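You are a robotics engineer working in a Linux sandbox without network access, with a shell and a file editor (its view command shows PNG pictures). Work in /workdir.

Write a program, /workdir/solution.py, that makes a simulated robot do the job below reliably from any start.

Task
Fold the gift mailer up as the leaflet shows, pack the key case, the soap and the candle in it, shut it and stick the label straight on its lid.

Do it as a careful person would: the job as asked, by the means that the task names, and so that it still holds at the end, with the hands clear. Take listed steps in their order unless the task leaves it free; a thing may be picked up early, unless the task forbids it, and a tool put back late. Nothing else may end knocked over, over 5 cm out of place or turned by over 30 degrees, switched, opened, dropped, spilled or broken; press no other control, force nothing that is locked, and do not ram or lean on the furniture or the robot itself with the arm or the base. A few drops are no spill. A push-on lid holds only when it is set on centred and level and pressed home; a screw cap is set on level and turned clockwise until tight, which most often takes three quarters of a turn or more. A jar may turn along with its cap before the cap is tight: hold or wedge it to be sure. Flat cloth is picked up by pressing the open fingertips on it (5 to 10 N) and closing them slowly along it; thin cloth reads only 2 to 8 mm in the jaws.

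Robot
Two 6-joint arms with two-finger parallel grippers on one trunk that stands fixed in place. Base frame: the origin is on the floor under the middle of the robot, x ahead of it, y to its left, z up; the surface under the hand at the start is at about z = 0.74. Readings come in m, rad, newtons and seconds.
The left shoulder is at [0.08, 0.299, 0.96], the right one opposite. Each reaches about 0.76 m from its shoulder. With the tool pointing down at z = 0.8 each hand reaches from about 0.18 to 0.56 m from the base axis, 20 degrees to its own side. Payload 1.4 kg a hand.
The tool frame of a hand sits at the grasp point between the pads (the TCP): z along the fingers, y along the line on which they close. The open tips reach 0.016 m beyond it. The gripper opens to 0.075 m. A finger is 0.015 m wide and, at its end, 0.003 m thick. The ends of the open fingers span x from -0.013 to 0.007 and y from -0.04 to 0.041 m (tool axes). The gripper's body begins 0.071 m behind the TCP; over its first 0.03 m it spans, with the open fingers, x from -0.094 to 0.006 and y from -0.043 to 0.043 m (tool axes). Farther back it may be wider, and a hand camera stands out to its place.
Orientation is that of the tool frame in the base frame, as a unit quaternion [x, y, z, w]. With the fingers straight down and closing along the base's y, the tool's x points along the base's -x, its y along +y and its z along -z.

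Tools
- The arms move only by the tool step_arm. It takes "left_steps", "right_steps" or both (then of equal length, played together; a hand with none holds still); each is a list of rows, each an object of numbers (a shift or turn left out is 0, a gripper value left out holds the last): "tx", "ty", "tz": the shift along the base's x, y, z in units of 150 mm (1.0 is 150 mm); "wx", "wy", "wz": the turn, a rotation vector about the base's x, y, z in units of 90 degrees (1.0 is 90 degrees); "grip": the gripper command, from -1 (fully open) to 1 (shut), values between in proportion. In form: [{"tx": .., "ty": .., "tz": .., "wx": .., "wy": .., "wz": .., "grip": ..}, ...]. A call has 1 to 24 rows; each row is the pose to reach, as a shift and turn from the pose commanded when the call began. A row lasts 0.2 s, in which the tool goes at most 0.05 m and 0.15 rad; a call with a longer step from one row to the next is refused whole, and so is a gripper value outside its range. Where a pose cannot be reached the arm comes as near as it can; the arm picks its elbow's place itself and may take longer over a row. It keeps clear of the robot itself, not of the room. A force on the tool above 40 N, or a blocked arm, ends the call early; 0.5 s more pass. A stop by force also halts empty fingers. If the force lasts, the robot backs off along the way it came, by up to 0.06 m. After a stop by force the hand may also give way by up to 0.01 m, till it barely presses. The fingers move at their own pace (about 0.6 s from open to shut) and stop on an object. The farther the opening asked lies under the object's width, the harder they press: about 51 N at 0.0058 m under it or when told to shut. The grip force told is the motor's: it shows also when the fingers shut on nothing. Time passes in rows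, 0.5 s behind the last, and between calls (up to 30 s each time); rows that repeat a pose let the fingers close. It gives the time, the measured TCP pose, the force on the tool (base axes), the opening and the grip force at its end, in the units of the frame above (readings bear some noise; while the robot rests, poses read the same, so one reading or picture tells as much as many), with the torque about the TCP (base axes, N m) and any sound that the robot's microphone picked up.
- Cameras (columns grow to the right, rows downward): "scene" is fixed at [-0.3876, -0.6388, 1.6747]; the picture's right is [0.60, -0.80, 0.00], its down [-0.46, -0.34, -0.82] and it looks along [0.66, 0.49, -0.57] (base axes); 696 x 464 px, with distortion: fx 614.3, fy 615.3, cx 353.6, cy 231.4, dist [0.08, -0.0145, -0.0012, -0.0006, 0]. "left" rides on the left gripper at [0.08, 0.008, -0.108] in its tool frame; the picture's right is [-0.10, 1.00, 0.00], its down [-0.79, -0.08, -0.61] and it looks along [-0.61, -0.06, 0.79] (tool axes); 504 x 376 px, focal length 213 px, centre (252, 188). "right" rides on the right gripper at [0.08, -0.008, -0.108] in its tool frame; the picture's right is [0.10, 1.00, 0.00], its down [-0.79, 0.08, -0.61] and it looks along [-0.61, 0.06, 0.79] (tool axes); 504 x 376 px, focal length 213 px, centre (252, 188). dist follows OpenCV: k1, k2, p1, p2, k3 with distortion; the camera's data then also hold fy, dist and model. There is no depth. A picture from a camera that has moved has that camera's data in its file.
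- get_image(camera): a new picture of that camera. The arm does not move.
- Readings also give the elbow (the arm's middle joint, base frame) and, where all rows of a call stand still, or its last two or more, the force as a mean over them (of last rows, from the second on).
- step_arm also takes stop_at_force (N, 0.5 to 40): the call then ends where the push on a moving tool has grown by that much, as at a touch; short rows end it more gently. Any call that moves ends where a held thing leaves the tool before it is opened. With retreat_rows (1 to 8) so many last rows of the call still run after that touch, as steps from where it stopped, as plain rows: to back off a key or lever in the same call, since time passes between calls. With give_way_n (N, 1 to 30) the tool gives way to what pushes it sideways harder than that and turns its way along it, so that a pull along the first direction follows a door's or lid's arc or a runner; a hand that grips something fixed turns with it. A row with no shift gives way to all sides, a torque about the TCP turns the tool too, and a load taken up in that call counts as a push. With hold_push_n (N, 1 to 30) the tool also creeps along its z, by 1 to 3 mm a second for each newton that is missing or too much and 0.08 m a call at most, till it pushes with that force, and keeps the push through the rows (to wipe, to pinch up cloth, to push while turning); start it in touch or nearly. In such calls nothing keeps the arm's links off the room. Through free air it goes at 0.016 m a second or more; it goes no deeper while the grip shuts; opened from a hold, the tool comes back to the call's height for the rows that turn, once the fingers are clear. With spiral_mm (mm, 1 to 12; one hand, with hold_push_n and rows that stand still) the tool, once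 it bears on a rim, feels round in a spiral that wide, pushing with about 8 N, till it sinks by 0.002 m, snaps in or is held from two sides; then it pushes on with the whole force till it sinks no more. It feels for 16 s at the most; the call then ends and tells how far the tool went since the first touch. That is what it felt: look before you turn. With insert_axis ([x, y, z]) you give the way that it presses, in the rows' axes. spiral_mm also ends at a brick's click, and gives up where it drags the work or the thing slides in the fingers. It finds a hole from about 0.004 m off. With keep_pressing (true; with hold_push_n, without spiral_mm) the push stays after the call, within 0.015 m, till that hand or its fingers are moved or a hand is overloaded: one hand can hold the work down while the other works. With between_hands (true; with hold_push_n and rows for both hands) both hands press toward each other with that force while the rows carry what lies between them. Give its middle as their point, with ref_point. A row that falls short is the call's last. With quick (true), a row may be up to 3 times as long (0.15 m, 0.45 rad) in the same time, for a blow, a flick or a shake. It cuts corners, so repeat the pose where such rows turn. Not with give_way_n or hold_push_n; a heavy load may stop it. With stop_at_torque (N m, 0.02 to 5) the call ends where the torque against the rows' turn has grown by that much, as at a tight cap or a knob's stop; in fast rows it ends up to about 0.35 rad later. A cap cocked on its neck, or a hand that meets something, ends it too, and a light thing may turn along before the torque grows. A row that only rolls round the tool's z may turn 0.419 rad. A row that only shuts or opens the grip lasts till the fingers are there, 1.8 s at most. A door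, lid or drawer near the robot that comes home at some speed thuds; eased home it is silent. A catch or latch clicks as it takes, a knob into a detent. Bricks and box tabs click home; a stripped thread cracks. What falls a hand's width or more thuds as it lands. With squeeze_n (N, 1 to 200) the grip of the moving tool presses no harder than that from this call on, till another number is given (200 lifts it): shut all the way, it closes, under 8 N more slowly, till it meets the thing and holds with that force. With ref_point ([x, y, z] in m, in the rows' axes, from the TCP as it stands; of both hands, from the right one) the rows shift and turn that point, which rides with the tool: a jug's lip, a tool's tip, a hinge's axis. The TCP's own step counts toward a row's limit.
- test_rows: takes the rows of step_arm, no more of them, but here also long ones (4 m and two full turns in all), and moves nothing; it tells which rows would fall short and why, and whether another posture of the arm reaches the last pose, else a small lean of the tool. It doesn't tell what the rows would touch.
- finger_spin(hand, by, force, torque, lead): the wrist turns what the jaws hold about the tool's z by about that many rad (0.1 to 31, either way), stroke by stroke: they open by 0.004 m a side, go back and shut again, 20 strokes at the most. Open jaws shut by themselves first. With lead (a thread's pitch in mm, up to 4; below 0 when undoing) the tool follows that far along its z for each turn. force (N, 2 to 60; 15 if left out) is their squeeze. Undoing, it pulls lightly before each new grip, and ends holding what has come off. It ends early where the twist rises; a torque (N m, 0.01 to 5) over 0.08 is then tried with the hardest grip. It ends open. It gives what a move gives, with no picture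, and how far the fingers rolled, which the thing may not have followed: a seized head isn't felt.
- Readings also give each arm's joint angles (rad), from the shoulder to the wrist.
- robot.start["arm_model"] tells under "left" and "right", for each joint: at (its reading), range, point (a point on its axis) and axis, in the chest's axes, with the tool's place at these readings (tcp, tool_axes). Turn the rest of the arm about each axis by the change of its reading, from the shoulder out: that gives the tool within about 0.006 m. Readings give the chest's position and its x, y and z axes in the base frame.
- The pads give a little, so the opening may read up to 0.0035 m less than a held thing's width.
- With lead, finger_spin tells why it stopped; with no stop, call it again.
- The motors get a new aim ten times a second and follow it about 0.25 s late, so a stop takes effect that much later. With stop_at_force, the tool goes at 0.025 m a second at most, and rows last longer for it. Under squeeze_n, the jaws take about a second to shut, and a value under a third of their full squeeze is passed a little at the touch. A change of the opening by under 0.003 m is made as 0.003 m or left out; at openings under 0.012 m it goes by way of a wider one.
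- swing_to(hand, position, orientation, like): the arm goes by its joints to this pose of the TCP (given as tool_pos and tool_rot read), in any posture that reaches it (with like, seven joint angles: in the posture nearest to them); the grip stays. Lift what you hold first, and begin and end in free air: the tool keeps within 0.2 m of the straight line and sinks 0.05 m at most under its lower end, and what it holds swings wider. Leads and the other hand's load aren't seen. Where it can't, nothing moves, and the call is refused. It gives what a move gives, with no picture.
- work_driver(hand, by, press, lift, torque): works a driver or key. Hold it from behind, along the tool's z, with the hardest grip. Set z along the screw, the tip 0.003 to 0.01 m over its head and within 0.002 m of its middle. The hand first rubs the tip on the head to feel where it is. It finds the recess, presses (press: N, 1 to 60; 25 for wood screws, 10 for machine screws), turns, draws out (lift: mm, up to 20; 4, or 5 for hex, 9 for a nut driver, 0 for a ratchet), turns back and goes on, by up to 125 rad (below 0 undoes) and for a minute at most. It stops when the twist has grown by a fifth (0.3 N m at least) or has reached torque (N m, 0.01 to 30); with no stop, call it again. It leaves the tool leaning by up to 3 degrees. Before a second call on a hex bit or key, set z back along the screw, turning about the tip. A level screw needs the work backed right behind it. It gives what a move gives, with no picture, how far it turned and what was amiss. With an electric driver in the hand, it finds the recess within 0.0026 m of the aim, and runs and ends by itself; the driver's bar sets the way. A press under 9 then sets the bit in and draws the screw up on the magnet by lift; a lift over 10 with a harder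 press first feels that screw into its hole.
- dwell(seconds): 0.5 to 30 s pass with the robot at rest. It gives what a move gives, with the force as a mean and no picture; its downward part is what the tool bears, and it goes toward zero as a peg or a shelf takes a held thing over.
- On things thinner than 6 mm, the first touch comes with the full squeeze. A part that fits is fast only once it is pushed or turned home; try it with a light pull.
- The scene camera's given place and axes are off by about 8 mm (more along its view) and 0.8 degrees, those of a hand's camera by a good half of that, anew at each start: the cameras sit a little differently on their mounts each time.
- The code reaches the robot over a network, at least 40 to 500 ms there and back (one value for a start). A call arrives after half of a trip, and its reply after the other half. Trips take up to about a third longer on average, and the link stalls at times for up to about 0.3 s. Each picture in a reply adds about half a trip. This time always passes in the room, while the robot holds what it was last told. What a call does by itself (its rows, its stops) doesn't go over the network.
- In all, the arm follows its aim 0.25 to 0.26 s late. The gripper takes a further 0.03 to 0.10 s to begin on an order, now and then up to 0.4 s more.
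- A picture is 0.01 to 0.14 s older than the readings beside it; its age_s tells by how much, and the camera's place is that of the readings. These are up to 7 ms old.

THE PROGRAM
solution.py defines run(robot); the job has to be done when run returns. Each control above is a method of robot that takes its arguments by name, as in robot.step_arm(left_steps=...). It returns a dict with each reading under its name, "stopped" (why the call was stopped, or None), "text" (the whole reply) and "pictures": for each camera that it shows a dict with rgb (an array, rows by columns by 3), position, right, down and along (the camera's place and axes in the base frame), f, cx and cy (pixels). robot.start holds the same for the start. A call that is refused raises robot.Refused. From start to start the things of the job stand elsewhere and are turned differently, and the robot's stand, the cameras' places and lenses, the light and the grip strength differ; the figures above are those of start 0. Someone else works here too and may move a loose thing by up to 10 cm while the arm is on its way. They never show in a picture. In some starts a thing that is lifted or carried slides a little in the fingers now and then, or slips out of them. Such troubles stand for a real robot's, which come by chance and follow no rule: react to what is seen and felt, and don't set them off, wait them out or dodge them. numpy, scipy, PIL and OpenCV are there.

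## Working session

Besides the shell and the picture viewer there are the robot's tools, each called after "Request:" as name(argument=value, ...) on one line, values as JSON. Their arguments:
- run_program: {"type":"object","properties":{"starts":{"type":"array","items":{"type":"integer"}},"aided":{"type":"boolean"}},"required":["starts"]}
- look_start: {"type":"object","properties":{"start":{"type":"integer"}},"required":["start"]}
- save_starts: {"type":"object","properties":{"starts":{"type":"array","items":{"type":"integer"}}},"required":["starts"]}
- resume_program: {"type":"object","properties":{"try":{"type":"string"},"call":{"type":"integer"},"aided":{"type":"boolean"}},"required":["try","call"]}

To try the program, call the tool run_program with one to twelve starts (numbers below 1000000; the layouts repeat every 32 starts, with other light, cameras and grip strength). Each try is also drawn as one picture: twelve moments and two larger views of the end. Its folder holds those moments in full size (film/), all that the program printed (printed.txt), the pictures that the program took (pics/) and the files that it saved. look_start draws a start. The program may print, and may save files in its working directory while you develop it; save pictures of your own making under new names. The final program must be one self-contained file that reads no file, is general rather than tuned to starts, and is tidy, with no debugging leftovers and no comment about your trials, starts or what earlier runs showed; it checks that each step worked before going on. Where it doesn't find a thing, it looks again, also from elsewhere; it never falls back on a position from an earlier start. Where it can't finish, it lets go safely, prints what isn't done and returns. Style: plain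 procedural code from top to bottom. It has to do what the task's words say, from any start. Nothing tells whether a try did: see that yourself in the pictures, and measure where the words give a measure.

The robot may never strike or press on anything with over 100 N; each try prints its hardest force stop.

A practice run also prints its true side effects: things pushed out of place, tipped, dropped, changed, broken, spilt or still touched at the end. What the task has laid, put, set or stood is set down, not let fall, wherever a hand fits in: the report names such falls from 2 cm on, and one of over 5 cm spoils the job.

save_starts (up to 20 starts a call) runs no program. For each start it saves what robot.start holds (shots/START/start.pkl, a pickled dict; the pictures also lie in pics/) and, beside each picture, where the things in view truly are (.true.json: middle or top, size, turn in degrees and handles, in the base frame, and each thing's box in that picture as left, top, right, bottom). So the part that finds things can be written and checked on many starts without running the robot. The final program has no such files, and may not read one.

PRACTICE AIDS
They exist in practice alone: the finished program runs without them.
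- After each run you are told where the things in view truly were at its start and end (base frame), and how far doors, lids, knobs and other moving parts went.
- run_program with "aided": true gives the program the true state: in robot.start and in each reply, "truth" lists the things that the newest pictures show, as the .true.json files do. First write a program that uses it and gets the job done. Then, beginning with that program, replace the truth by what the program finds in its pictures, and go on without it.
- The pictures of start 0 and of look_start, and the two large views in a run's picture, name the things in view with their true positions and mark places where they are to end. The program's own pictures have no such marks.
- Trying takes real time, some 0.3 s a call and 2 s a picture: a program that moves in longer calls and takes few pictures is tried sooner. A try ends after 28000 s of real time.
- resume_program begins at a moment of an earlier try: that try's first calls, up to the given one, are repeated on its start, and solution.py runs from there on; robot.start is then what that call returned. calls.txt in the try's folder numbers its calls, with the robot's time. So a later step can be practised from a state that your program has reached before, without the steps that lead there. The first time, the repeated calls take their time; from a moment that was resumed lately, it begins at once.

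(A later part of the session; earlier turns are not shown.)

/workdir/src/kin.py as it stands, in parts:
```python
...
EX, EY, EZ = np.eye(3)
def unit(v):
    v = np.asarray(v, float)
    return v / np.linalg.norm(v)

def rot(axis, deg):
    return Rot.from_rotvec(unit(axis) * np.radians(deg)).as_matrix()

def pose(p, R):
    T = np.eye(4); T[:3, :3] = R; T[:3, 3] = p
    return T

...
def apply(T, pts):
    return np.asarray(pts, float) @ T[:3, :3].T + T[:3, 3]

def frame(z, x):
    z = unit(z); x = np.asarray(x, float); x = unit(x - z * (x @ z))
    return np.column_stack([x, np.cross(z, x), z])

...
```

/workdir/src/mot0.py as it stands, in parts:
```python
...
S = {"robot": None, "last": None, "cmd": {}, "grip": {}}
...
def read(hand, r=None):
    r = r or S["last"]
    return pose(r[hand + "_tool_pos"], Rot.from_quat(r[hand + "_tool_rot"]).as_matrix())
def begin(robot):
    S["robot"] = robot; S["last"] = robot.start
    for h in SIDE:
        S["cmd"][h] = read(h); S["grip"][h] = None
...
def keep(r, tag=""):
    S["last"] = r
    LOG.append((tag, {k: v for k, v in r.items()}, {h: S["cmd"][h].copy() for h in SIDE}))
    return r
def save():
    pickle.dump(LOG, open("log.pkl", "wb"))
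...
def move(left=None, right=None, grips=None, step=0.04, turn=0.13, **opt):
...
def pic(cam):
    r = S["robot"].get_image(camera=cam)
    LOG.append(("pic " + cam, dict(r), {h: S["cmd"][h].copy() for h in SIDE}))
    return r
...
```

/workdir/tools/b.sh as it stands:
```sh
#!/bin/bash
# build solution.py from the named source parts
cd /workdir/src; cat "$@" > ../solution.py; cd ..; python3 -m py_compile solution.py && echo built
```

View /workdir/tmp/m.png

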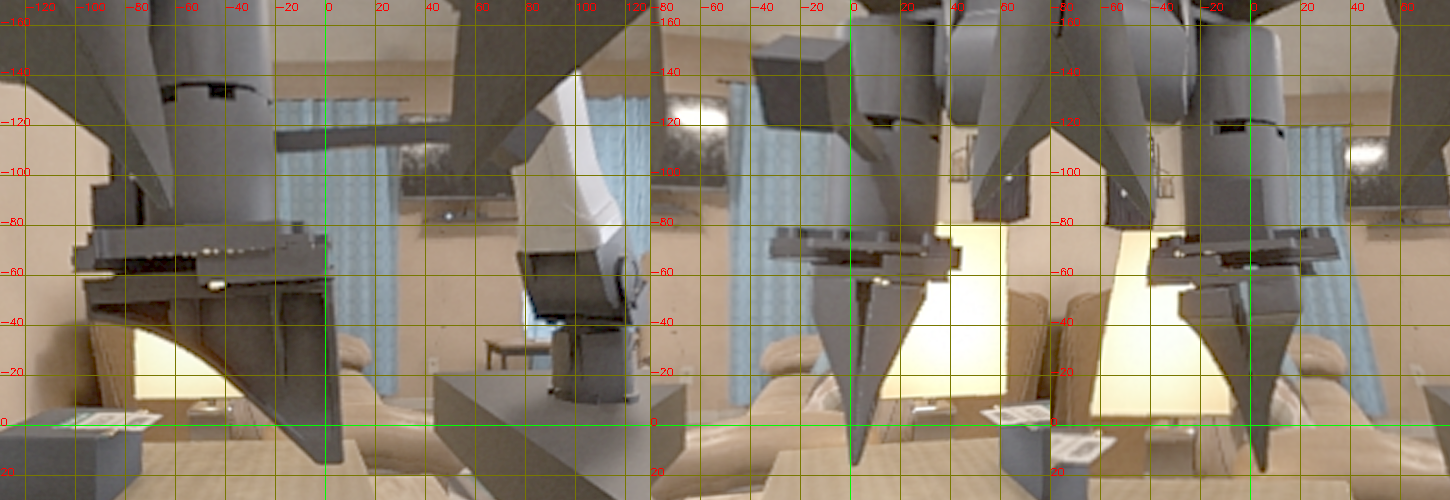

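```bash
cd /workdir; cat >> src/mot0.py <<'E'
TIP = np.array([0.002, 0, 0.016])
def tool(tip, az, lean, heading):
    """fingertip at tip; fingers lean toward azimuth az; heading = azimuth that the tool's -x has when upright"""
    R = rot([np.sin(np.radians(az)), -np.cos(np.radians(az)), 0], lean) @ rot(EZ, heading) @ frame(-EZ, -EX) if lean else rot(EZ, heading) @ frame(-EZ, -EX)
    return pose(np.asarray(tip) - R @ TIP, R)
def tip(h, T=None):
    return apply(read(h) if T is None else T, TIP)
def short(r, h):
    return f"t={r['time']:.1f} tip={tip(h)*1000} cmd={tip(h,S['cmd'][h])*1000} F={r[h+'_wrist_force']} o={r[h+'_opening']}"
TR = {}
def truth(*cams):
    out = {}
    for c in cams:
        for t in pic(c).get("truth", []): out[t["name"]] = t
    TR.update(out)
    m = out.get("gift mailer", {})
    ab = lambda n: "".join(w[0] for w in n.split()[2:])
    print("   truth", m.get("centre"), m.get("yaw"), m.get("tilt"), {ab(n): t["now"] for n, t in sorted(out.items()) if "now" in t and abs(t["now"]) > 0.4})
def shift(T, d):
    return pose(T[:3, 3] + d, T[:3, :3])
E
cat > src/p1.py <<'E'
def run(robot):
    np.set_printoptions(precision=1, suppress=True)
    begin(robot)
    m=[t for t in robot.start["truth"] if t["name"]=="gift mailer"][0]
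    M=pose([*m["centre"][:2],0.74],rot(EZ,m["yaw"]))
    W=lambda x,y,z: apply(M,np.array([x,y,z])/1000)
    move(left=tool(W(-150,0,150),-50,20,-30), right=tool(W(120,-150,120),0,0,40),grips={"left":1,"right":1})
    r=move(left=tool(W(-60,20,20),-60,25,-30)); print(short(r,"left"))
    for z in [0,-4,-8]:
        r=move(left=tool(W(-60,20,z),-60,25,-30)); print(z,short(r,"left"))
    r=move(right=[tool(W(50,-135,60),0,20,75),tool(W(50,-135,20),0,40,85)]); print(short(r,"right"))
    r=move(right=tool(W(50,-135,-2),0,40,85)); print(short(r,"right"))
    truth("right")
    r=move(right=tool(W(50,-116,-2),0,40,85),step=0.005); print(short(r,"right"))
    truth("right")
    def arc(a,rad): return W(50,-51.5-rad*np.cos(np.radians(a)),rad*np.sin(np.radians(a)))
    r=move(right=[tool(arc(a,64),0,40,85) for a in (2,4,6,9,12,15)],step=0.005); print(short(r,"right"))
    truth("right")
    r=move(right=[tool(arc(a,55),0,40,85) for a in (20,30,40,50,60)],step=0.01); print(short(r,"right"))
    truth("right")
    r=move(right=[tool(arc(a,55),0,40,85) for a in (50,40,30,20,10)],step=0.01); print(short(r,"right"))
    truth("right")
    r=move(right=[tool(arc(a,55),0,40,85) for a in (20,30,40,50,60,70,80,90)],step=0.02); print(short(r,"right"))
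    truth("right")
    r=move(right=[tool(arc(a,55),0,40,85) for a in (70,50,30,10)],step=0.02); print(short(r,"right"))
    truth("right")
    keep(robot.dwell(seconds=10))
    truth("right","scene")
    save()
E
tools/b.sh kin.py mot0.py p1.py
```

```text
built
```

Request:
run_program(starts=[5], aided=true)

```text
start 5: the program ran to its end; ended at 36 s after 23 calls; force stops 0; side effects: gift box is still touched; picture: runs/007_start5/film.png
truly, at the start (base frame, m): gift mailer middle [0.414, -0.116, 0.741], turned -89.0 degrees; key case middle [0.344, 0.245, 0.748], turned 83.0 degrees; gift mailer inside top [0.418, -0.116, 0.743], turned -89.0 degrees; soap middle [0.564, 0.192, 0.748], turned -46.0 degrees; candle middle [0.441, 0.399, 0.749], turned 160.0 degrees; label middle [0.502, -0.415, 0.815], turned -96.0 degrees; gift mailer front wall middle [0.328, -0.117, 0.741], turned to 0.0 degrees (shut 90.0, open 0.0); gift mailer left front ear middle [0.328, -0.009, 0.741], turned to -0.0 degrees (shut 90.0, open 0.0); gift mailer right front ear middle [0.331, -0.225, 0.741], turned to -0.0 degrees (shut 90.0, open 0.0); gift mailer left outer wall middle [0.412, 0.007, 0.741], turned to -0.0 degrees (shut 90.0, open 0.0); gift mailer right outer wall middle [0.415, -0.239, 0.741], turned to -0.0 degrees (shut 90.0, open 0.0); gift mailer back wall middle [0.5, -0.115, 0.741], turned to -0.0 degrees (shut 90.0, open 0.0); gift mailer left wall top middle [0.412, 0.045, 0.741], turned to -0.0 degrees (shut 90.0, open 0.0); gift mailer right wall top middle [0.416, -0.277, 0.741], turned to -0.0 degrees (shut 90.0, open 0.0); gift mailer left back ear middle [0.497, -0.007, 0.741], turned to 0.0 degrees (shut 90.0, open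 0.0); gift mailer right back ear middle [0.5, -0.222, 0.741], turned to 0.0 degrees (shut 90.0, open 0.0)
truly, at the end (base frame, m): gift mailer middle [0.414, -0.117, 0.741], turned -89.0 degrees; key case middle [0.344, 0.245, 0.748], turned 83.0 degrees; gift mailer inside top [0.418, -0.117, 0.743], turned -89.0 degrees; soap middle [0.564, 0.192, 0.748], turned -46.0 degrees; candle middle [0.441, 0.399, 0.749], turned 160.0 degrees; label middle [0.502, -0.415, 0.815], turned -96.0 degrees; gift mailer left outer wall middle [0.413, 0.006, 0.742], turned to 0.0 degrees (shut 90.0, open 0.0); gift mailer right front ear middle [0.331, -0.225, 0.742], turned to -0.0 degrees (shut 90.0, open 0.0); gift mailer front wall middle [0.329, -0.118, 0.742], turned to 0.0 degrees (shut 90.0, open 0.0); gift mailer left back ear middle [0.498, -0.008, 0.742], turned to 0.0 degrees (shut 90.0, open 0.0); gift mailer left wall top middle [0.413, 0.044, 0.742], turned to -0.0 degrees (shut 90.0, open 0.0); gift mailer back wall middle [0.5, -0.116, 0.741], turned to 0.0 degrees (shut 90.0, open 0.0); gift mailer left front ear middle [0.329, -0.01, 0.742], turned to 0.0 degrees (shut 90.0, open 0.0); gift mailer left inner wall middle [0.412, 0.081, 0.742], turned to -0.0 degrees (shut 90.0, open 0.0); gift mailer right outer wall middle [0.416, -0.24, 0.742], turned to -0.0 degrees (shut 90.0, open 0.0); gift mailer left lid wing middle [0.583, -0.013, 0.741], turned to 0.0 degrees (shut 90.0, open 0.0)
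truly, parts that move: gift mailer front wall turns from 90 (shut) to 0 (open) degrees: 0 at the start, 0 to 0 on the way, 0 at the end; gift mailer left front ear turns from 90 (shut) to 0 (open) degrees: -0 at the start, -0 to -0 on the way, 0 at the end; gift mailer right front ear turns from 90 (shut) to 0 (open) degrees: -0 at the start, -0 to -0 on the way, -0 at the end; gift mailer left outer wall turns from 90 (shut) to 0 (open) degrees: -0 at the start, -0 to -0 on the way, 0 at the end; gift mailer right outer wall turns from 90 (shut) to 0 (open) degrees: -0 at the start, -0 to -0 on the way, -0 at the end; gift mailer back wall turns from 90 (shut) to 0 (open) degrees: -0 at the start, -0 to -0 on the way, 0 at the end; gift mailer left wall top turns from 90 (shut) to 0 (open) degrees: -0 at the start, -0 to -0 on the way, -0 at the end; gift mailer right wall top turns from 90 (shut) to 0 (open) degrees: -0 at the start, -0 to -0 on the way, -0 at the end
t=4.8 tip=[433.7 -54.2 763.2] cmd=[432.9 -55.7 760. ] F=[-4.2, 3.3, 0.2] o=0.0
0 t=5.7 tip=[433.6 -53.9 744.6] cmd=[432.9 -55.7 740. ] F=[-1.9, 1.4, 5.2] o=0.0
-4 t=6.6 tip=[432.8 -54.3 743.3] cmd=[432.9 -55.7 736. ] F=[-3.7, 4.2, 10.0] o=0.0
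-8 t=7.5 tip=[432.4 -54.8 742.4] cmd=[432.9 -55.7 732. ] F=[-5.3, 7.5, 17.1] o=0.0
t=10.1 tip=[ 279.4 -167.7  759.4] cmd=[ 279.9 -168.3  760. ] F=[0.8, -0.3, 2.4] o=0.0
t=11.0 tip=[ 279.9 -167.8  758.1] cmd=[ 279.9 -168.3  738. ] F=[-0.2, 0.3, 0.9] o=0.0
   truth [0.414, -0.116, 0.741] -89.0 0 {}
t=13.0 tip=[ 299.1 -168.   758.4] cmd=[ 298.9 -168.   738. ] F=[-0.7, 1.0, -0.1] o=0.0
   truth [0.414, -0.116, 0.741] -89.0 0 {}
t=15.2 tip=[ 300.9 -168.4  776.4] cmd=[ 301.6 -168.   756.6] F=[-1.2, 0.3, -1.5] o=0.0
   truth [0.414, -0.116, 0.741] -89.0 0 {}
t=17.5 tip=[ 335.6 -167.   808.6] cmd=[ 335.9 -167.4  787.6] F=[-1.2, -0.3, -1.9] o=0.0
   truth [0.414, -0.116, 0.741] -89.0 0 {}
t=19.6 tip=[ 309.5 -168.3  769.1] cmd=[ 309.2 -167.8  749.6] F=[0.6, 0.9, 0.6] o=0.0
   truth [0.414, -0.116, 0.741] -89.0 0 {}
t=22.2 tip=[ 363.3 -166.7  815.6] cmd=[ 363.4 -166.9  795. ] F=[-1.6, -1.3, 0.2] o=0.0
   truth [0.414, -0.116, 0.741] -89.0 0 {}
t=24.1 tip=[ 308.1 -167.5  768.6] cmd=[ 309.2 -167.8  749.6] F=[-0.2, 0.0, 2.0] o=0.0
   truth [0.414, -0.117, 0.741] -89.0 0 {}
   truth [0.414, -0.117, 0.741] -89.0 0 {}
```

```bash
cd /workdir; python3 - <<'E'
import pickle
L=pickle.load(open('runs/007_start5/log.pkl','rb'))
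base=None
for i,(tag,r,cmd) in enumerate(L[:9]):
    if not tag.startswith('pic'):
        ex=[l for l in r['text'].split('\n') if not l.startswith(('left','right','chest','time'))]
        print(i,ex,[k for k in r if not k.startswith(('left','right','chest','time'))], r['right_joint angles'])
E
```

```text
0 [] ['stopped', 'text', 'truth', 'pictures'] [0.361, 0.038, 0.0, 2.213, 0.894, 1.573, -0.328]
1 [] ['stopped', 'text', 'truth', 'pictures'] [0.363, 0.038, 0.0, 2.213, 0.894, 1.573, -0.328]
2 [] ['stopped', 'text', 'truth', 'pictures'] [0.363, 0.038, 0.0, 2.213, 0.894, 1.573, -0.328]
3 [] ['stopped', 'text', 'truth', 'pictures'] [0.363, 0.038, 0.0, 2.213, 0.894, 1.573, -0.328]
4 [] ['stopped', 'text', 'truth', 'pictures'] [0.363, 0.038, 0.0, 2.213, 0.894, 1.573, -0.328]
5 [] ['stopped', 'text', 'truth', 'pictures'] [1.037, 0.321, 0.0, 2.761, -0.346, 2.157, -0.569]
6 [] ['stopped', 'text', 'truth', 'pictures'] [1.035, 0.328, 0.0, 2.763, -0.356, 2.157, -0.572]
8 [] ['stopped', 'text', 'truth', 'pictures'] [0.962, 0.353, 0.0, 2.733, -0.394, 2.131, -0.653]
```

View /workdir/runs/007_start5/film.png

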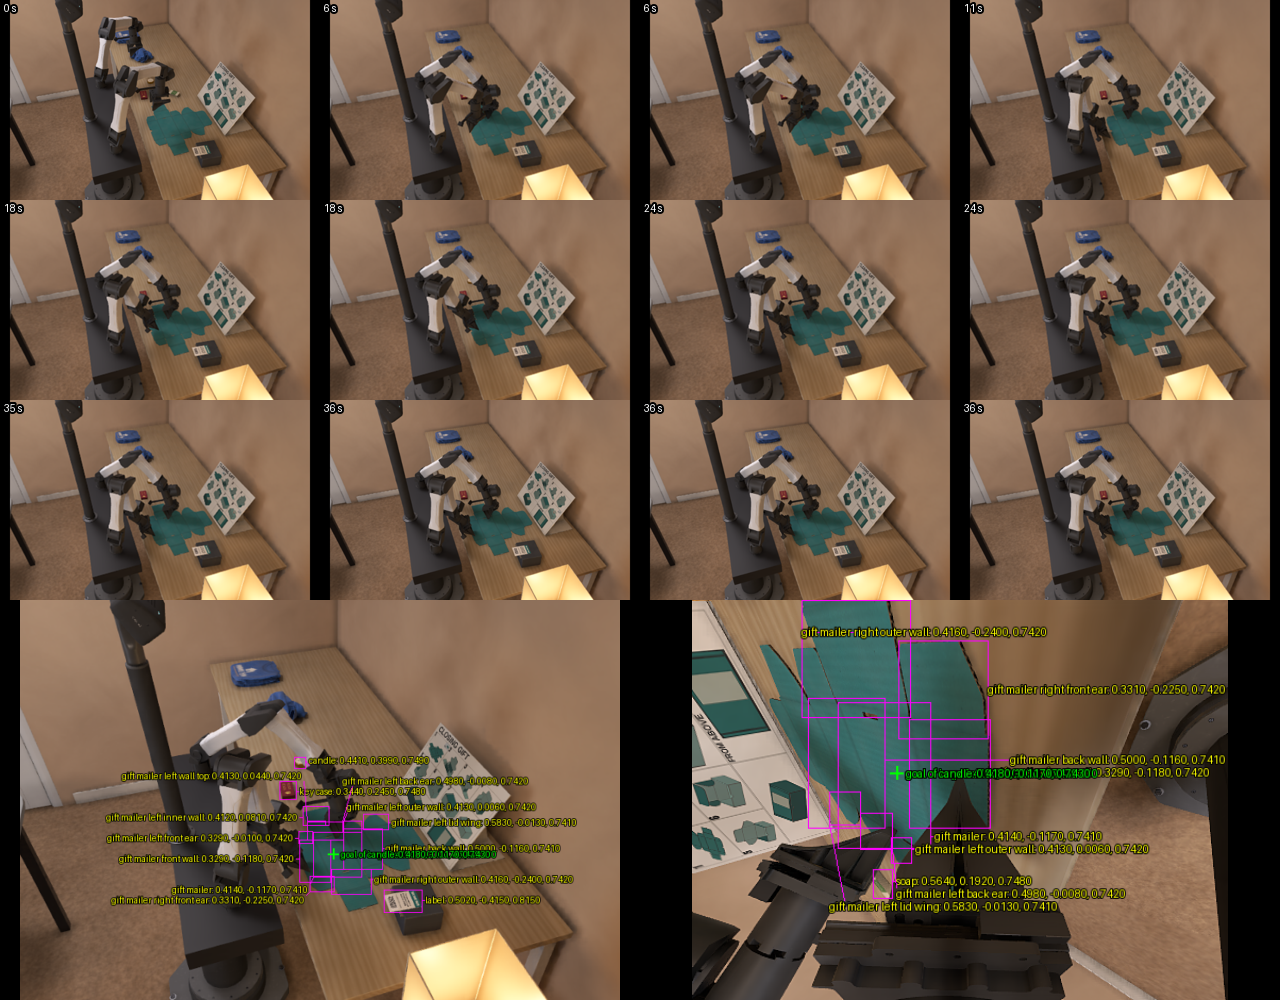

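```bash
cd /workdir; cat >> src/mot0.py <<'E'
def rows_for(h, path):
    A = S["cmd"][h]; rows = []
    for B in path:
        t = (B[:3, 3] - A[:3, 3]) / 0.15; w = Rot.from_matrix(B[:3, :3] @ A[:3, :3].T).as_rotvec() / (np.pi / 2)
        rows.append(dict(zip(["tx", "ty", "tz", "wx", "wy", "wz"], map(float, [*t, *w]))))
    return rows
def test(h, path):
    return S["robot"].test_rows(**{h + "_steps": rows_for(h, path)})
E
cat > src/p1.py <<'E'
def run(robot):
    np.set_printoptions(precision=1, suppress=True)
    begin(robot)
    move(left=tool([.25,.45,.9],0,0,0), right=tool([.35,-.17,.85],0,30,85),grips={"left":1,"right":1})
    r=test("right",[tool([.28,-.168,z],0,40,85) for z in (.8,.78,.76,.75,.74,.72)]); print(r)
    r=test("right",[tool([x,-.168,.74],0,40,85) for x in (.4,.34,.32,.3,.28,.26,.24)]); print(r["text"])
    r=test("right",[tool([x,-.1,.74],0,0,0) for x in (.3,.26,.24,.22,.2,.18,.16)]); print(r["text"])
    r=test("right",[tool([x,-.1,.74],0,0,90) for x in (.3,.26,.24,.22,.2,.18,.16)]); print(r["text"])
    move(left=tool([.33,.08,.8],0,0,0),right=tool([.33,-.17,.8],0,0,0))
    r=test("right",[tool([.33,y,.8],0,0,0) for y in (-.1,-.06,-.04,-.03,-.02,-.01,0,.01,.02)]); print(r["text"])
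    save()
E
tools/b.sh kin.py mot0.py p1.py
cat > /tmp/t.py <<'E'
import sys; sys.path.insert(0,'/workdir/src')
from kin import *
import pickle
np.set_printoptions(precision=3,suppress=True)
def ray(s,u,v):
    d=pickle.load(open(f'/workdir/shots/{s}/start.pkl','rb'))['pictures']['scene']
    K=np.array([[d['f'],0,d['cx']],[0,d['fy'],d['cy']],[0,0,1]]);n=cv2.undistortPoints(np.array([[[u,v]]],float),K,d['dist'])[0,0]
    return d['position'],unit(d['right']*n[0]+d['down']*n[1]+d['along'])
def tri(rs):
    A=sum(np.eye(3)-np.outer(d,d) for o,d in rs);b=sum((np.eye(3)-np.outer(d,d))@o for o,d in rs);return np.linalg.solve(A,b)
k=696/666.7
# right front corner, left front corner of platform top
print(tri([ray(5,290*k,(812-444.4)*k),ray(9,295*k,(1310-888.9)*k),ray(3,(1161-666.7)*k,146*k),ray(12,(1224-666.7)*k,(1019-888.9)*k)]))
print(tri([ray(4,(1556-1333.3)*k,144*k),ray(9,181*k,(1017-888.9)*k),ray(12,(1072-666.7)*k,(1239-888.9)*k)]))
E
python3 /tmp/t.py
```

```text
built
[ 0.141 -0.436  0.864]
[0.191 0.387 0.882]
```

Request:
run_program(starts=[5], aided=true)

```text
start 5: the program ran to its end; ended at 7 s after 7 calls; force stops 0; side effects: none; picture: runs/008_start5/film.png
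truly, at the start (base frame, m): gift mailer middle [0.414, -0.116, 0.741], turned -89.0 degrees; key case middle [0.344, 0.245, 0.748], turned 83.0 degrees; gift mailer inside top [0.418, -0.116, 0.743], turned -89.0 degrees; soap middle [0.564, 0.192, 0.748], turned -46.0 degrees; candle middle [0.441, 0.399, 0.749], turned 160.0 degrees; label middle [0.502, -0.415, 0.815], turned -96.0 degrees; gift mailer front wall middle [0.328, -0.117, 0.741], turned to 0.0 degrees (shut 90.0, open 0.0); gift mailer left front ear middle [0.328, -0.009, 0.741], turned to -0.0 degrees (shut 90.0, open 0.0); gift mailer right front ear middle [0.331, -0.225, 0.741], turned to -0.0 degrees (shut 90.0, open 0.0); gift mailer left outer wall middle [0.412, 0.007, 0.741], turned to -0.0 degrees (shut 90.0, open 0.0); gift mailer right outer wall middle [0.415, -0.239, 0.741], turned to -0.0 degrees (shut 90.0, open 0.0); gift mailer back wall middle [0.5, -0.115, 0.741], turned to -0.0 degrees (shut 90.0, open 0.0); gift mailer left wall top middle [0.412, 0.045, 0.741], turned to -0.0 degrees (shut 90.0, open 0.0); gift mailer right wall top middle [0.416, -0.277, 0.741], turned to -0.0 degrees (shut 90.0, open 0.0); gift mailer left back ear middle [0.497, -0.007, 0.741], turned to 0.0 degrees (shut 90.0, open 0.0); gift mailer right back ear middle [0.5, -0.222, 0.741], turned to 0.0 degrees (shut 90.0, open 0.0)
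truly, at the end (base frame, m): gift mailer middle [0.414, -0.116, 0.741], turned -89.0 degrees; key case middle [0.344, 0.245, 0.748], turned 83.0 degrees; gift mailer inside top [0.418, -0.116, 0.743], turned -89.0 degrees; soap middle [0.564, 0.192, 0.748], turned -46.0 degrees; candle middle [0.441, 0.399, 0.749], turned 160.0 degrees; label middle [0.502, -0.415, 0.815], turned -96.0 degrees; gift mailer right front ear middle [0.331, -0.225, 0.741], turned to -0.0 degrees (shut 90.0, open 0.0); gift mailer front wall middle [0.328, -0.117, 0.741], turned to 0.0 degrees (shut 90.0, open 0.0); gift mailer left inner wall middle [0.412, 0.082, 0.741], turned to -0.0 degrees (shut 90.0, open 0.0); gift mailer left wall top middle [0.412, 0.045, 0.741], turned to -0.0 degrees (shut 90.0, open 0.0); gift mailer left front ear middle [0.328, -0.009, 0.741], turned to -0.0 degrees (shut 90.0, open 0.0); gift mailer right outer wall middle [0.415, -0.239, 0.741], turned to -0.0 degrees (shut 90.0, open 0.0); gift mailer left outer wall middle [0.412, 0.007, 0.741], turned to -0.0 degrees (shut 90.0, open 0.0); gift mailer right wall top middle [0.416, -0.277, 0.741], turned to -0.0 degrees (shut 90.0, open 0.0); gift mailer right inner wall middle [0.416, -0.314, 0.741], turned to -0.0 degrees (shut 90.0, open 0.0); gift mailer right back ear middle [0.5, -0.222, 0.741], turned to 0.0 degrees (shut 90.0, open 0.0)
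truly, parts that move: gift mailer front wall turns from 90 (shut) to 0 (open) degrees: 0 at the start, 0 to 0 on the way, 0 at the end; gift mailer left front ear turns from 90 (shut) to 0 (open) degrees: -0 at the start, -0 to -0 on the way, -0 at the end; gift mailer right front ear turns from 90 (shut) to 0 (open) degrees: -0 at the start, -0 to -0 on the way, -0 at the end; gift mailer left outer wall turns from 90 (shut) to 0 (open) degrees: -0 at the start, -0 to -0 on the way, -0 at the end; gift mailer right outer wall turns from 90 (shut) to 0 (open) degrees: -0 at the start, -0 to -0 on the way, -0 at the end; gift mailer back wall turns from 90 (shut) to 0 (open) degrees: -0 at the start, -0 to -0 on the way, -0 at the end; gift mailer left wall top turns from 90 (shut) to 0 (open) degrees: -0 at the start, -0 to -0 on the way, -0 at the end; gift mailer right wall top turns from 90 (shut) to 0 (open) degrees: -0 at the start, -0 to -0 on the way, -0 at the end
s': 'turns', 'axis': [-1.0, -0.01, 0.0], 'pivot': [0.415, -0.204, 0.741], 'now': -0.0, 'shut_open': [90.0, 0.0]}, {'name': 'gift mailer right wall top', 'centre': [0.416, -0.277, 0.741], 'moves': 'turns', 'axis': [-1.0, -0.01, 0.0], 'pivot': [0.416, -0.273, 0.741], 'now': -0.0, 'shut_open': [90.0, 0.0]}, {'name': 'gift mailer right inner wall', 'centre': [0.416, -0.314, 0.741], 'handles': [[0.417, -0.34, 0.741]], 'moves': 'turns', 'axis': [-1.0, -0.01, 0.0], 'pivot': [0.416, -0.28, 0.741], 'now': -0.0, 'shut_open': [90.0, 0.0]}, {'name': 'gift mailer right back ear', 'centre': [0.5, -0.222, 0.741], 'handles': [[0.496, -0.239, 0.741]], 'moves': 'turns', 'axis': [-1.0, -0.01, 0.0], 'pivot': [0.502, -0.2, 0.741], 'now': 0.0, 'shut_open': [90.0, 0.0]}, {'name': 'gift mailer left front ear', 'centre': [0.328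, -0.009, 0.741], 'handles': [[0.332, 0.008, 0.741]], 'moves': 'turns', 'axis': [1.0, 0.01, 0.0], 'pivot': [0.326, -0.032, 0.741], 'now': -0.0, 'shut_open': [90.0, 0.0]}, {'name': 'gift mailer back wall', 'centre': [0.5, -0.115, 0.741], 'moves': 'turns', 'axis': [0.01, -1.0, 0.0], 'pivot': [0.465, -0.115, 0.741], 'now': -0.0, 'shut_open': [90.0, 0.0]}, {'name': 'gift mailer left outer wall', 'centre': [0.412, 0.007, 0.741], 'moves': 'turns', 'axis': [1.0, 0.01, 0.0], 'pivot': [0.413, -0.028, 0.741], 'now': -0.0, 'shut_open': [90.0, 0.0]}, {'name': 'gift mailer left back ear', 'centre': [0.497, -0.007, 0.741], 'handles': [[0.493, 0.01, 0.741]], 'moves': 'turns', 'axis': [1.0, 0.01, 0.0], 'pivot': [0.5, -0.03, 0.741], 'now': 0.0, 'shut_open': [90.0, 0.0]}], 'pictures': {}}
right hand would fall short: row 5, 6, 7 (row 5: the arm would meet the robot's body; short by 0.017 m and 0.0 rad; no clear posture reaches the last pose from here; it does with the tool turned by [-0.262, 0.401, -0.209] rad about the base axes)
right hand would fall short: row 7 (row 7: the arm would meet the robot's body; short by 0.008 m and 0.0 rad; no clear posture reaches the last pose from here; it does with the tool turned by [0.0, 0.262, 0.0] rad about the base axes)
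right hand would fall short: row 5, 6, 7 (row 5: the arm would meet the robot's body; short by 0.008 m and 0.0 rad; no clear posture reaches the last pose from here)
right hand would fall short: row 2, 3, 4, 5, 6, 7, 8, 9 (row 2: the arm would meet the other arm; short by 0.014 m and 0.0 rad; no clear posture reaches the last pose from here; it does with the tool turned by [0.367, -0.367, 0.0] rad about the base axes)
```

```bash
cd /workdir; cat > src/p1.py <<'E'
def run(robot):
    np.set_printoptions(precision=1, suppress=True)
    begin(robot)
    m=[t for t in robot.start["truth"] if t["name"]=="gift mailer"][0]
    M=pose([*m["centre"][:2],0.74],rot(EZ,m["yaw"]))
    W=lambda x,y,z: apply(M,np.array([x,y,z])/1000)
    move(left=tool(W(-260,0,120),-90,20,0), right=tool(W(40,0,120),90,20,0),grips={"left":1,"right":1})
    r=move(right=tool(W(20,0,20),90,25,0))
    r=move(right=tool(W(20,0,-4),90,25,0)); print(short(r,"right"))
    L=lambda p: tool(p,-90,40,0)
    r=move(left=L(W(-248,25,20))); print(short(r,"left"))
    r=move(left=L(W(-248,25,-3))); print(short(r,"left"))
    truth("left")
    r=move(left=L(W(-226,25,-3)),step=0.005); print(short(r,"left"))
    truth("left")
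    def arc(a,rad): return W(-88-rad*np.cos(np.radians(a)),25,rad*np.sin(np.radians(a)))
    r=move(left=[L(arc(a,138)) for a in (1,2,3,4,5,6,7)],step=0.005); print(short(r,"left"))
    truth("left")
    r=move(left=[L(arc(a,125)) for a in (9,12,20,30)],step=0.01); print(short(r,"left"))
    truth("left")
    r=move(left=[L(arc(a,125)) for a in (20,10,3)],step=0.02); truth("left")
    r=move(left=[L(arc(a,110)) for a in (10,20,30,40,50,60)],step=0.02); print(short(r,"left"))
    truth("left")
    r=move(left=[L(arc(a,110)) for a in (50,40,30,20,10,3)],step=0.02); truth("left")
    keep(robot.dwell(seconds=10))
    truth("left")
    # front wall
    move(left=tool(W(-200,0,150),-90,20,0), right=tool(W(60,0,120),90,20,0))
    move(right=tool(W(120,-100,120),90,20,0))
    move(left=tool(W(-50,20,150),-60,25,-30))
    r=move(left=tool(W(-50,20,-4),-60,25,-30)); print(short(r,"left"))
    R=lambda p: tool(p,20,25,80)
    r=move(right=[R(W(60,-135,60)),R(W(60,-135,20))]); print(short(r,"right"))
    r=move(right=R(W(60,-135,-2))); print(short(r,"right"))
    r=move(right=R(W(60,-116,-2)),step=0.005); print(short(r,"right"))
    truth("right")
    def arc(a,rad): return W(60,-51.5-rad*np.cos(np.radians(a)),rad*np.sin(np.radians(a)))
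    r=move(right=[R(arc(a,64)) for a in (2,4,6,9,12,15)],step=0.005); print(short(r,"right"))
    truth("right")
    r=move(right=[R(arc(a,55)) for a in (20,30,40,50,60)],step=0.01); print(short(r,"right"))
    truth("right")
    r=move(right=[R(arc(a,55)) for a in (50,40,30,20,10)],step=0.01); print(short(r,"right"))
    truth("right")
    r=move(right=[R(arc(a,55)) for a in (20,30,40,50,60,70,80,90)],step=0.02); print(short(r,"right"))
    truth("right")
    r=move(right=[R(arc(a,55)) for a in (70,50,30,10)],step=0.02); print(short(r,"right"))
    truth("right")
    keep(robot.dwell(seconds=10))
    truth("right","scene")
    save()
E
tools/b.sh kin.py mot0.py p1.py
```

```text
built
```

Request:
run_program(starts=[5], aided=true)

```text
start 5: the program ran to its end; ended at 68 s after 41 calls; force stops 3, the hardest at 53 N; side effects: gift box is still touched; gift box front is still touched; picture: runs/009_start5/film.png
truly, at the start (base frame, m): gift mailer middle [0.414, -0.116, 0.741], turned -89.0 degrees; key case middle [0.344, 0.245, 0.748], turned 83.0 degrees; gift mailer inside top [0.418, -0.116, 0.743], turned -89.0 degrees; soap middle [0.564, 0.192, 0.748], turned -46.0 degrees; candle middle [0.441, 0.399, 0.749], turned 160.0 degrees; label middle [0.502, -0.415, 0.815], turned -96.0 degrees; gift mailer front wall middle [0.328, -0.117, 0.741], turned to 0.0 degrees (shut 90.0, open 0.0); gift mailer left front ear middle [0.328, -0.009, 0.741], turned to -0.0 degrees (shut 90.0, open 0.0); gift mailer right front ear middle [0.331, -0.225, 0.741], turned to -0.0 degrees (shut 90.0, open 0.0); gift mailer left outer wall middle [0.412, 0.007, 0.741], turned to -0.0 degrees (shut 90.0, open 0.0); gift mailer right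 outer wall middle [0.415, -0.239, 0.741], turned to -0.0 degrees (shut 90.0, open 0.0); gift mailer back wall middle [0.5, -0.115, 0.741], turned to -0.0 degrees (shut 90.0, open 0.0); gift mailer left wall top middle [0.412, 0.045, 0.741], turned to -0.0 degrees (shut 90.0, open 0.0); gift mailer right wall top middle [0.416, -0.277, 0.741], turned to -0.0 degrees (shut 90.0, open 0.0); gift mailer left back ear middle [0.497, -0.007, 0.741], turned to 0.0 degrees (shut 90.0, open 0.0); gift mailer right back ear middle [0.5, -0.222, 0.741], turned to 0.0 degrees (shut 90.0, open 0.0)
truly, at the end (base frame, m): gift mailer middle [0.414, -0.116, 0.742], turned -89.0 degrees; key case middle [0.344, 0.245, 0.748], turned 83.0 degrees; gift mailer inside top [0.418, -0.116, 0.743], turned -89.0 degrees; soap middle [0.564, 0.192, 0.748], turned -46.0 degrees; candle middle [0.441, 0.399, 0.749], turned 160.0 degrees; label middle [0.502, -0.415, 0.815], turned -96.0 degrees; gift mailer right front ear middle [0.331, -0.225, 0.742], turned to 0.1 degrees (shut 90.0, open 0.0); gift mailer left outer wall middle [0.413, 0.007, 0.742], turned to 0.0 degrees (shut 90.0, open 0.0); gift mailer front wall middle [0.328, -0.117, 0.742], turned to -0.0 degrees (shut 90.0, open 0.0); gift mailer left back ear middle [0.497, -0.007, 0.742], turned to 0.0 degrees (shut 90.0, open 0.0); gift mailer back wall middle [0.5, -0.115, 0.742], turned to -0.0 degrees (shut 90.0, open 0.0); gift mailer left wall top middle [0.412, 0.045, 0.742], turned to -0.0 degrees (shut 90.0, open 0.0); gift mailer left front ear middle [0.328, -0.009, 0.742], turned to 0.0 degrees (shut 90.0, open 0.0); gift mailer right outer wall middle [0.416, -0.239, 0.741], turned to 0.0 degrees (shut 90.0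, open 0.0); gift mailer left inner wall middle [0.412, 0.082, 0.742], turned to -0.0 degrees (shut 90.0, open 0.0); gift mailer right wall top middle [0.416, -0.277, 0.742], turned to -0.0 degrees (shut 90.0, open 0.0)
truly, parts that move: gift mailer front wall turns from 90 (shut) to 0 (open) degrees: 0 at the start, 0 to 0 on the way, -0 at the end; gift mailer left front ear turns from 90 (shut) to 0 (open) degrees: -0 at the start, -0 to -0 on the way, 0 at the end; gift mailer right front ear turns from 90 (shut) to 0 (open) degrees: -0 at the start, -0 to 0.1 on the way, 0.1 at the end; gift mailer left outer wall turns from 90 (shut) to 0 (open) degrees: -0 at the start, -0 to -0 on the way, 0 at the end; gift mailer right outer wall turns from 90 (shut) to 0 (open) degrees: -0 at the start, -0 to -0 on the way, 0 at the end; gift mailer back wall turns from 90 (shut) to 0 (open) degrees: -0 at the start, -0 to -0 on the way, -0 at the end; gift mailer left wall top turns from 90 (shut) to 0 (open) degrees: -0 at the start, -0 to -0 on the way, -0 at the end; gift mailer right wall top turns from 90 (shut) to 0 (open) degrees: -0 at the start, -0 to -0 on the way, -0 at the end
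t=5.3 tip=[ 415.1 -135.6  739.7] cmd=[ 414.3 -136.   736. ] F=[-2.1, -1.0, 5.8] o=0.0
t=6.6 tip=[434.  131.9 756.6] cmd=[434.7 132.4 760. ] F=[-3.7, -0.9, 1.3] o=0.0
t=7.5 tip=[433.9 130.8 736.9] cmd=[434.7 132.4 737. ] F=[-2.7, 2.4, 5.3] o=0.0
   truth [0.414, -0.116, 0.741] -89.0 0 {}
t=9.6 tip=[435.  112.8 736.8] cmd=[435.1 110.4 737. ] F=[-3.0, 1.7, 5.0] o=0.0
   truth [0.414, -0.116, 0.741] -89.0 0 {}
t=12.3 tip=[435.6 110.5 755.1] cmd=[435.1 109.4 756.8] F=[-1.8, 0.2, -1.0] o=0.0
   truth [0.414, -0.116, 0.741] -89.0 0 {}
t=14.9 tip=[433.2  80.8 802.9] cmd=[435.6  80.7 802.5] F=[2.8, -0.2, 0.2] o=0.0
   truth [0.414, -0.116, 0.741] -89.0 0 {}
   truth [0.414, -0.116, 0.741] -89.0 0 {}
t=19.6 tip=[437.   28.3 835.9] cmd=[436.5  27.4 835.3] F=[-2.6, -0.5, -0.7] o=0.0
   truth [0.414, -0.116, 0.741] -89.0 0 {}
   truth [0.414, -0.116, 0.741] -89.0 0 {}
   truth [0.414, -0.116, 0.741] -89.0 0 {}
t=39.5 tip=[429.9 -66.6 744.1] cmd=[433.1 -65.7 736. ] F=[-4.4, 3.4, 7.8] o=0.0
t=43.0 tip=[ 281.1 -178.1  761.1] cmd=[ 280.1 -178.3  760. ] F=[0.2, 0.3, 1.0] o=0.0
STOPPED stopped in row 1 (right hand): the force on the tool passed its limit at 47 N (the readings are from after the stop); the commanded pose is now the measured one
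t=44.1 tip=[ 281.3 -180.   748.8] cmd=[ 281.3 -180.   748.8] F=[-0.7, -1.3, -0.7] o=0.0
STOPPED stopped in row 3 (right hand): the force on the tool passed its limit at 53 N (the readings are from after the stop); the commanded pose is now the measured one
t=45.4 tip=[ 280.8 -181.3  747.6] cmd=[ 280.8 -181.3  747.6] F=[-4.3, 0.9, 13.8] o=0.0
   truth [0.414, -0.116, 0.741] -89.0 0 {}
STOPPED stopped in row 3 (right hand): the force on the tool passed its limit at 51 N (the readings are from after the stop); the commanded pose is now the measured one
t=47.0 tip=[ 280.9 -181.7  746.8] cmd=[ 280.9 -181.7  746.8] F=[-7.0, 0.8, 23.3] o=0.0
   truth [0.414, -0.116, 0.741] -89.0 0 {}
t=49.7 tip=[ 336.2 -180.   785.4] cmd=[ 336.1 -177.4  787.6] F=[-0.1, 0.0, -1.6] o=0.0
   truth [0.414, -0.116, 0.741] -89.0 0 {}
t=51.8 tip=[ 310.5 -178.7  750. ] cmd=[ 309.4 -177.8  749.6] F=[-5.3, -0.6, 17.1] o=0.0
   truth [0.414, -0.116, 0.742] -89.0 0 {}
t=54.6 tip=[ 364.9 -178.9  793.8] cmd=[ 363.6 -176.9  795. ] F=[1.6, 2.0, -1.0] o=0.0
   truth [0.414, -0.116, 0.741] -89.0 0 {}
t=56.5 tip=[ 310.6 -181.7  750.2] cmd=[ 309.4 -177.8  749.6] F=[-3.2, -0.8, 11.5] o=0.0
   truth [0.414, -0.116, 0.742] -89.0 0 {}
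   truth [0.414, -0.116, 0.742] -89.0 0 {}
```

```bash
cd /workdir; cat > /tmp/t.py <<'E'
import sys; sys.path.insert(0,'/workdir/src'); sys.path.insert(0,'/workdir/tools')
from kin import *
import pickle
L=pickle.load(open('/workdir/runs/004_start5/log.pkl','rb'))
P=[r['pictures']['right'] for t,r,c in L if t=='pic right']
M=pose([0.4138,-0.1158,0.7425],rot(EZ,-89.3))
def rect(p,x0,x1,y0,y1,s):
    u,v=np.meshgrid(np.arange(x0,x1,s),np.arange(y1,y0,-s))
    W=apply(M,np.dstack([u,v,0*u])/1000)-p['position']
    z=W@p['along'];mx=(W@p['right'])/z*p['f']+p['cx'];my=(W@p['down'])/z*p['f']+p['cy']
    im=cv2.remap(p['rgb'][...,::-1],mx.astype('f4'),my.astype('f4'),cv2.INTER_CUBIC)
    im=(255*(im/255.)**0.7).astype('u1')
    for g in range(-240,300,20):
        c=int((g-x0)/s);cv2.line(im,(c,0),(c,8),(0,0,255),1);cv2.putText(im,str(g),(c,18),0,0.35,(0,0,255))
        c=int((y1-g)/s);cv2.line(im,(0,c),(8,c),(0,0,255),1);cv2.putText(im,str(g),(8,c),0,0.35,(0,0,255))
        for g2 in range(-240,300,20): cv2.circle(im,(int((g-x0)/s),int((y1-g2)/s)),1,(0,255,255),-1)
    return im
a=rect(P[0],-20,250,-135,135,0.4); b=rect(P[3],-20,250,30,300,0.4); c=rect(P[4],-110,160,30,300,0.4);d=rect(P[1],-20,250,-135,135,0.4)
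cv2.imwrite('/workdir/tmp/m.png',np.vstack([np.hstack([b,c]),np.hstack([a,d])]))
E
python3 /tmp/t.py
```

```text
(no output)
```

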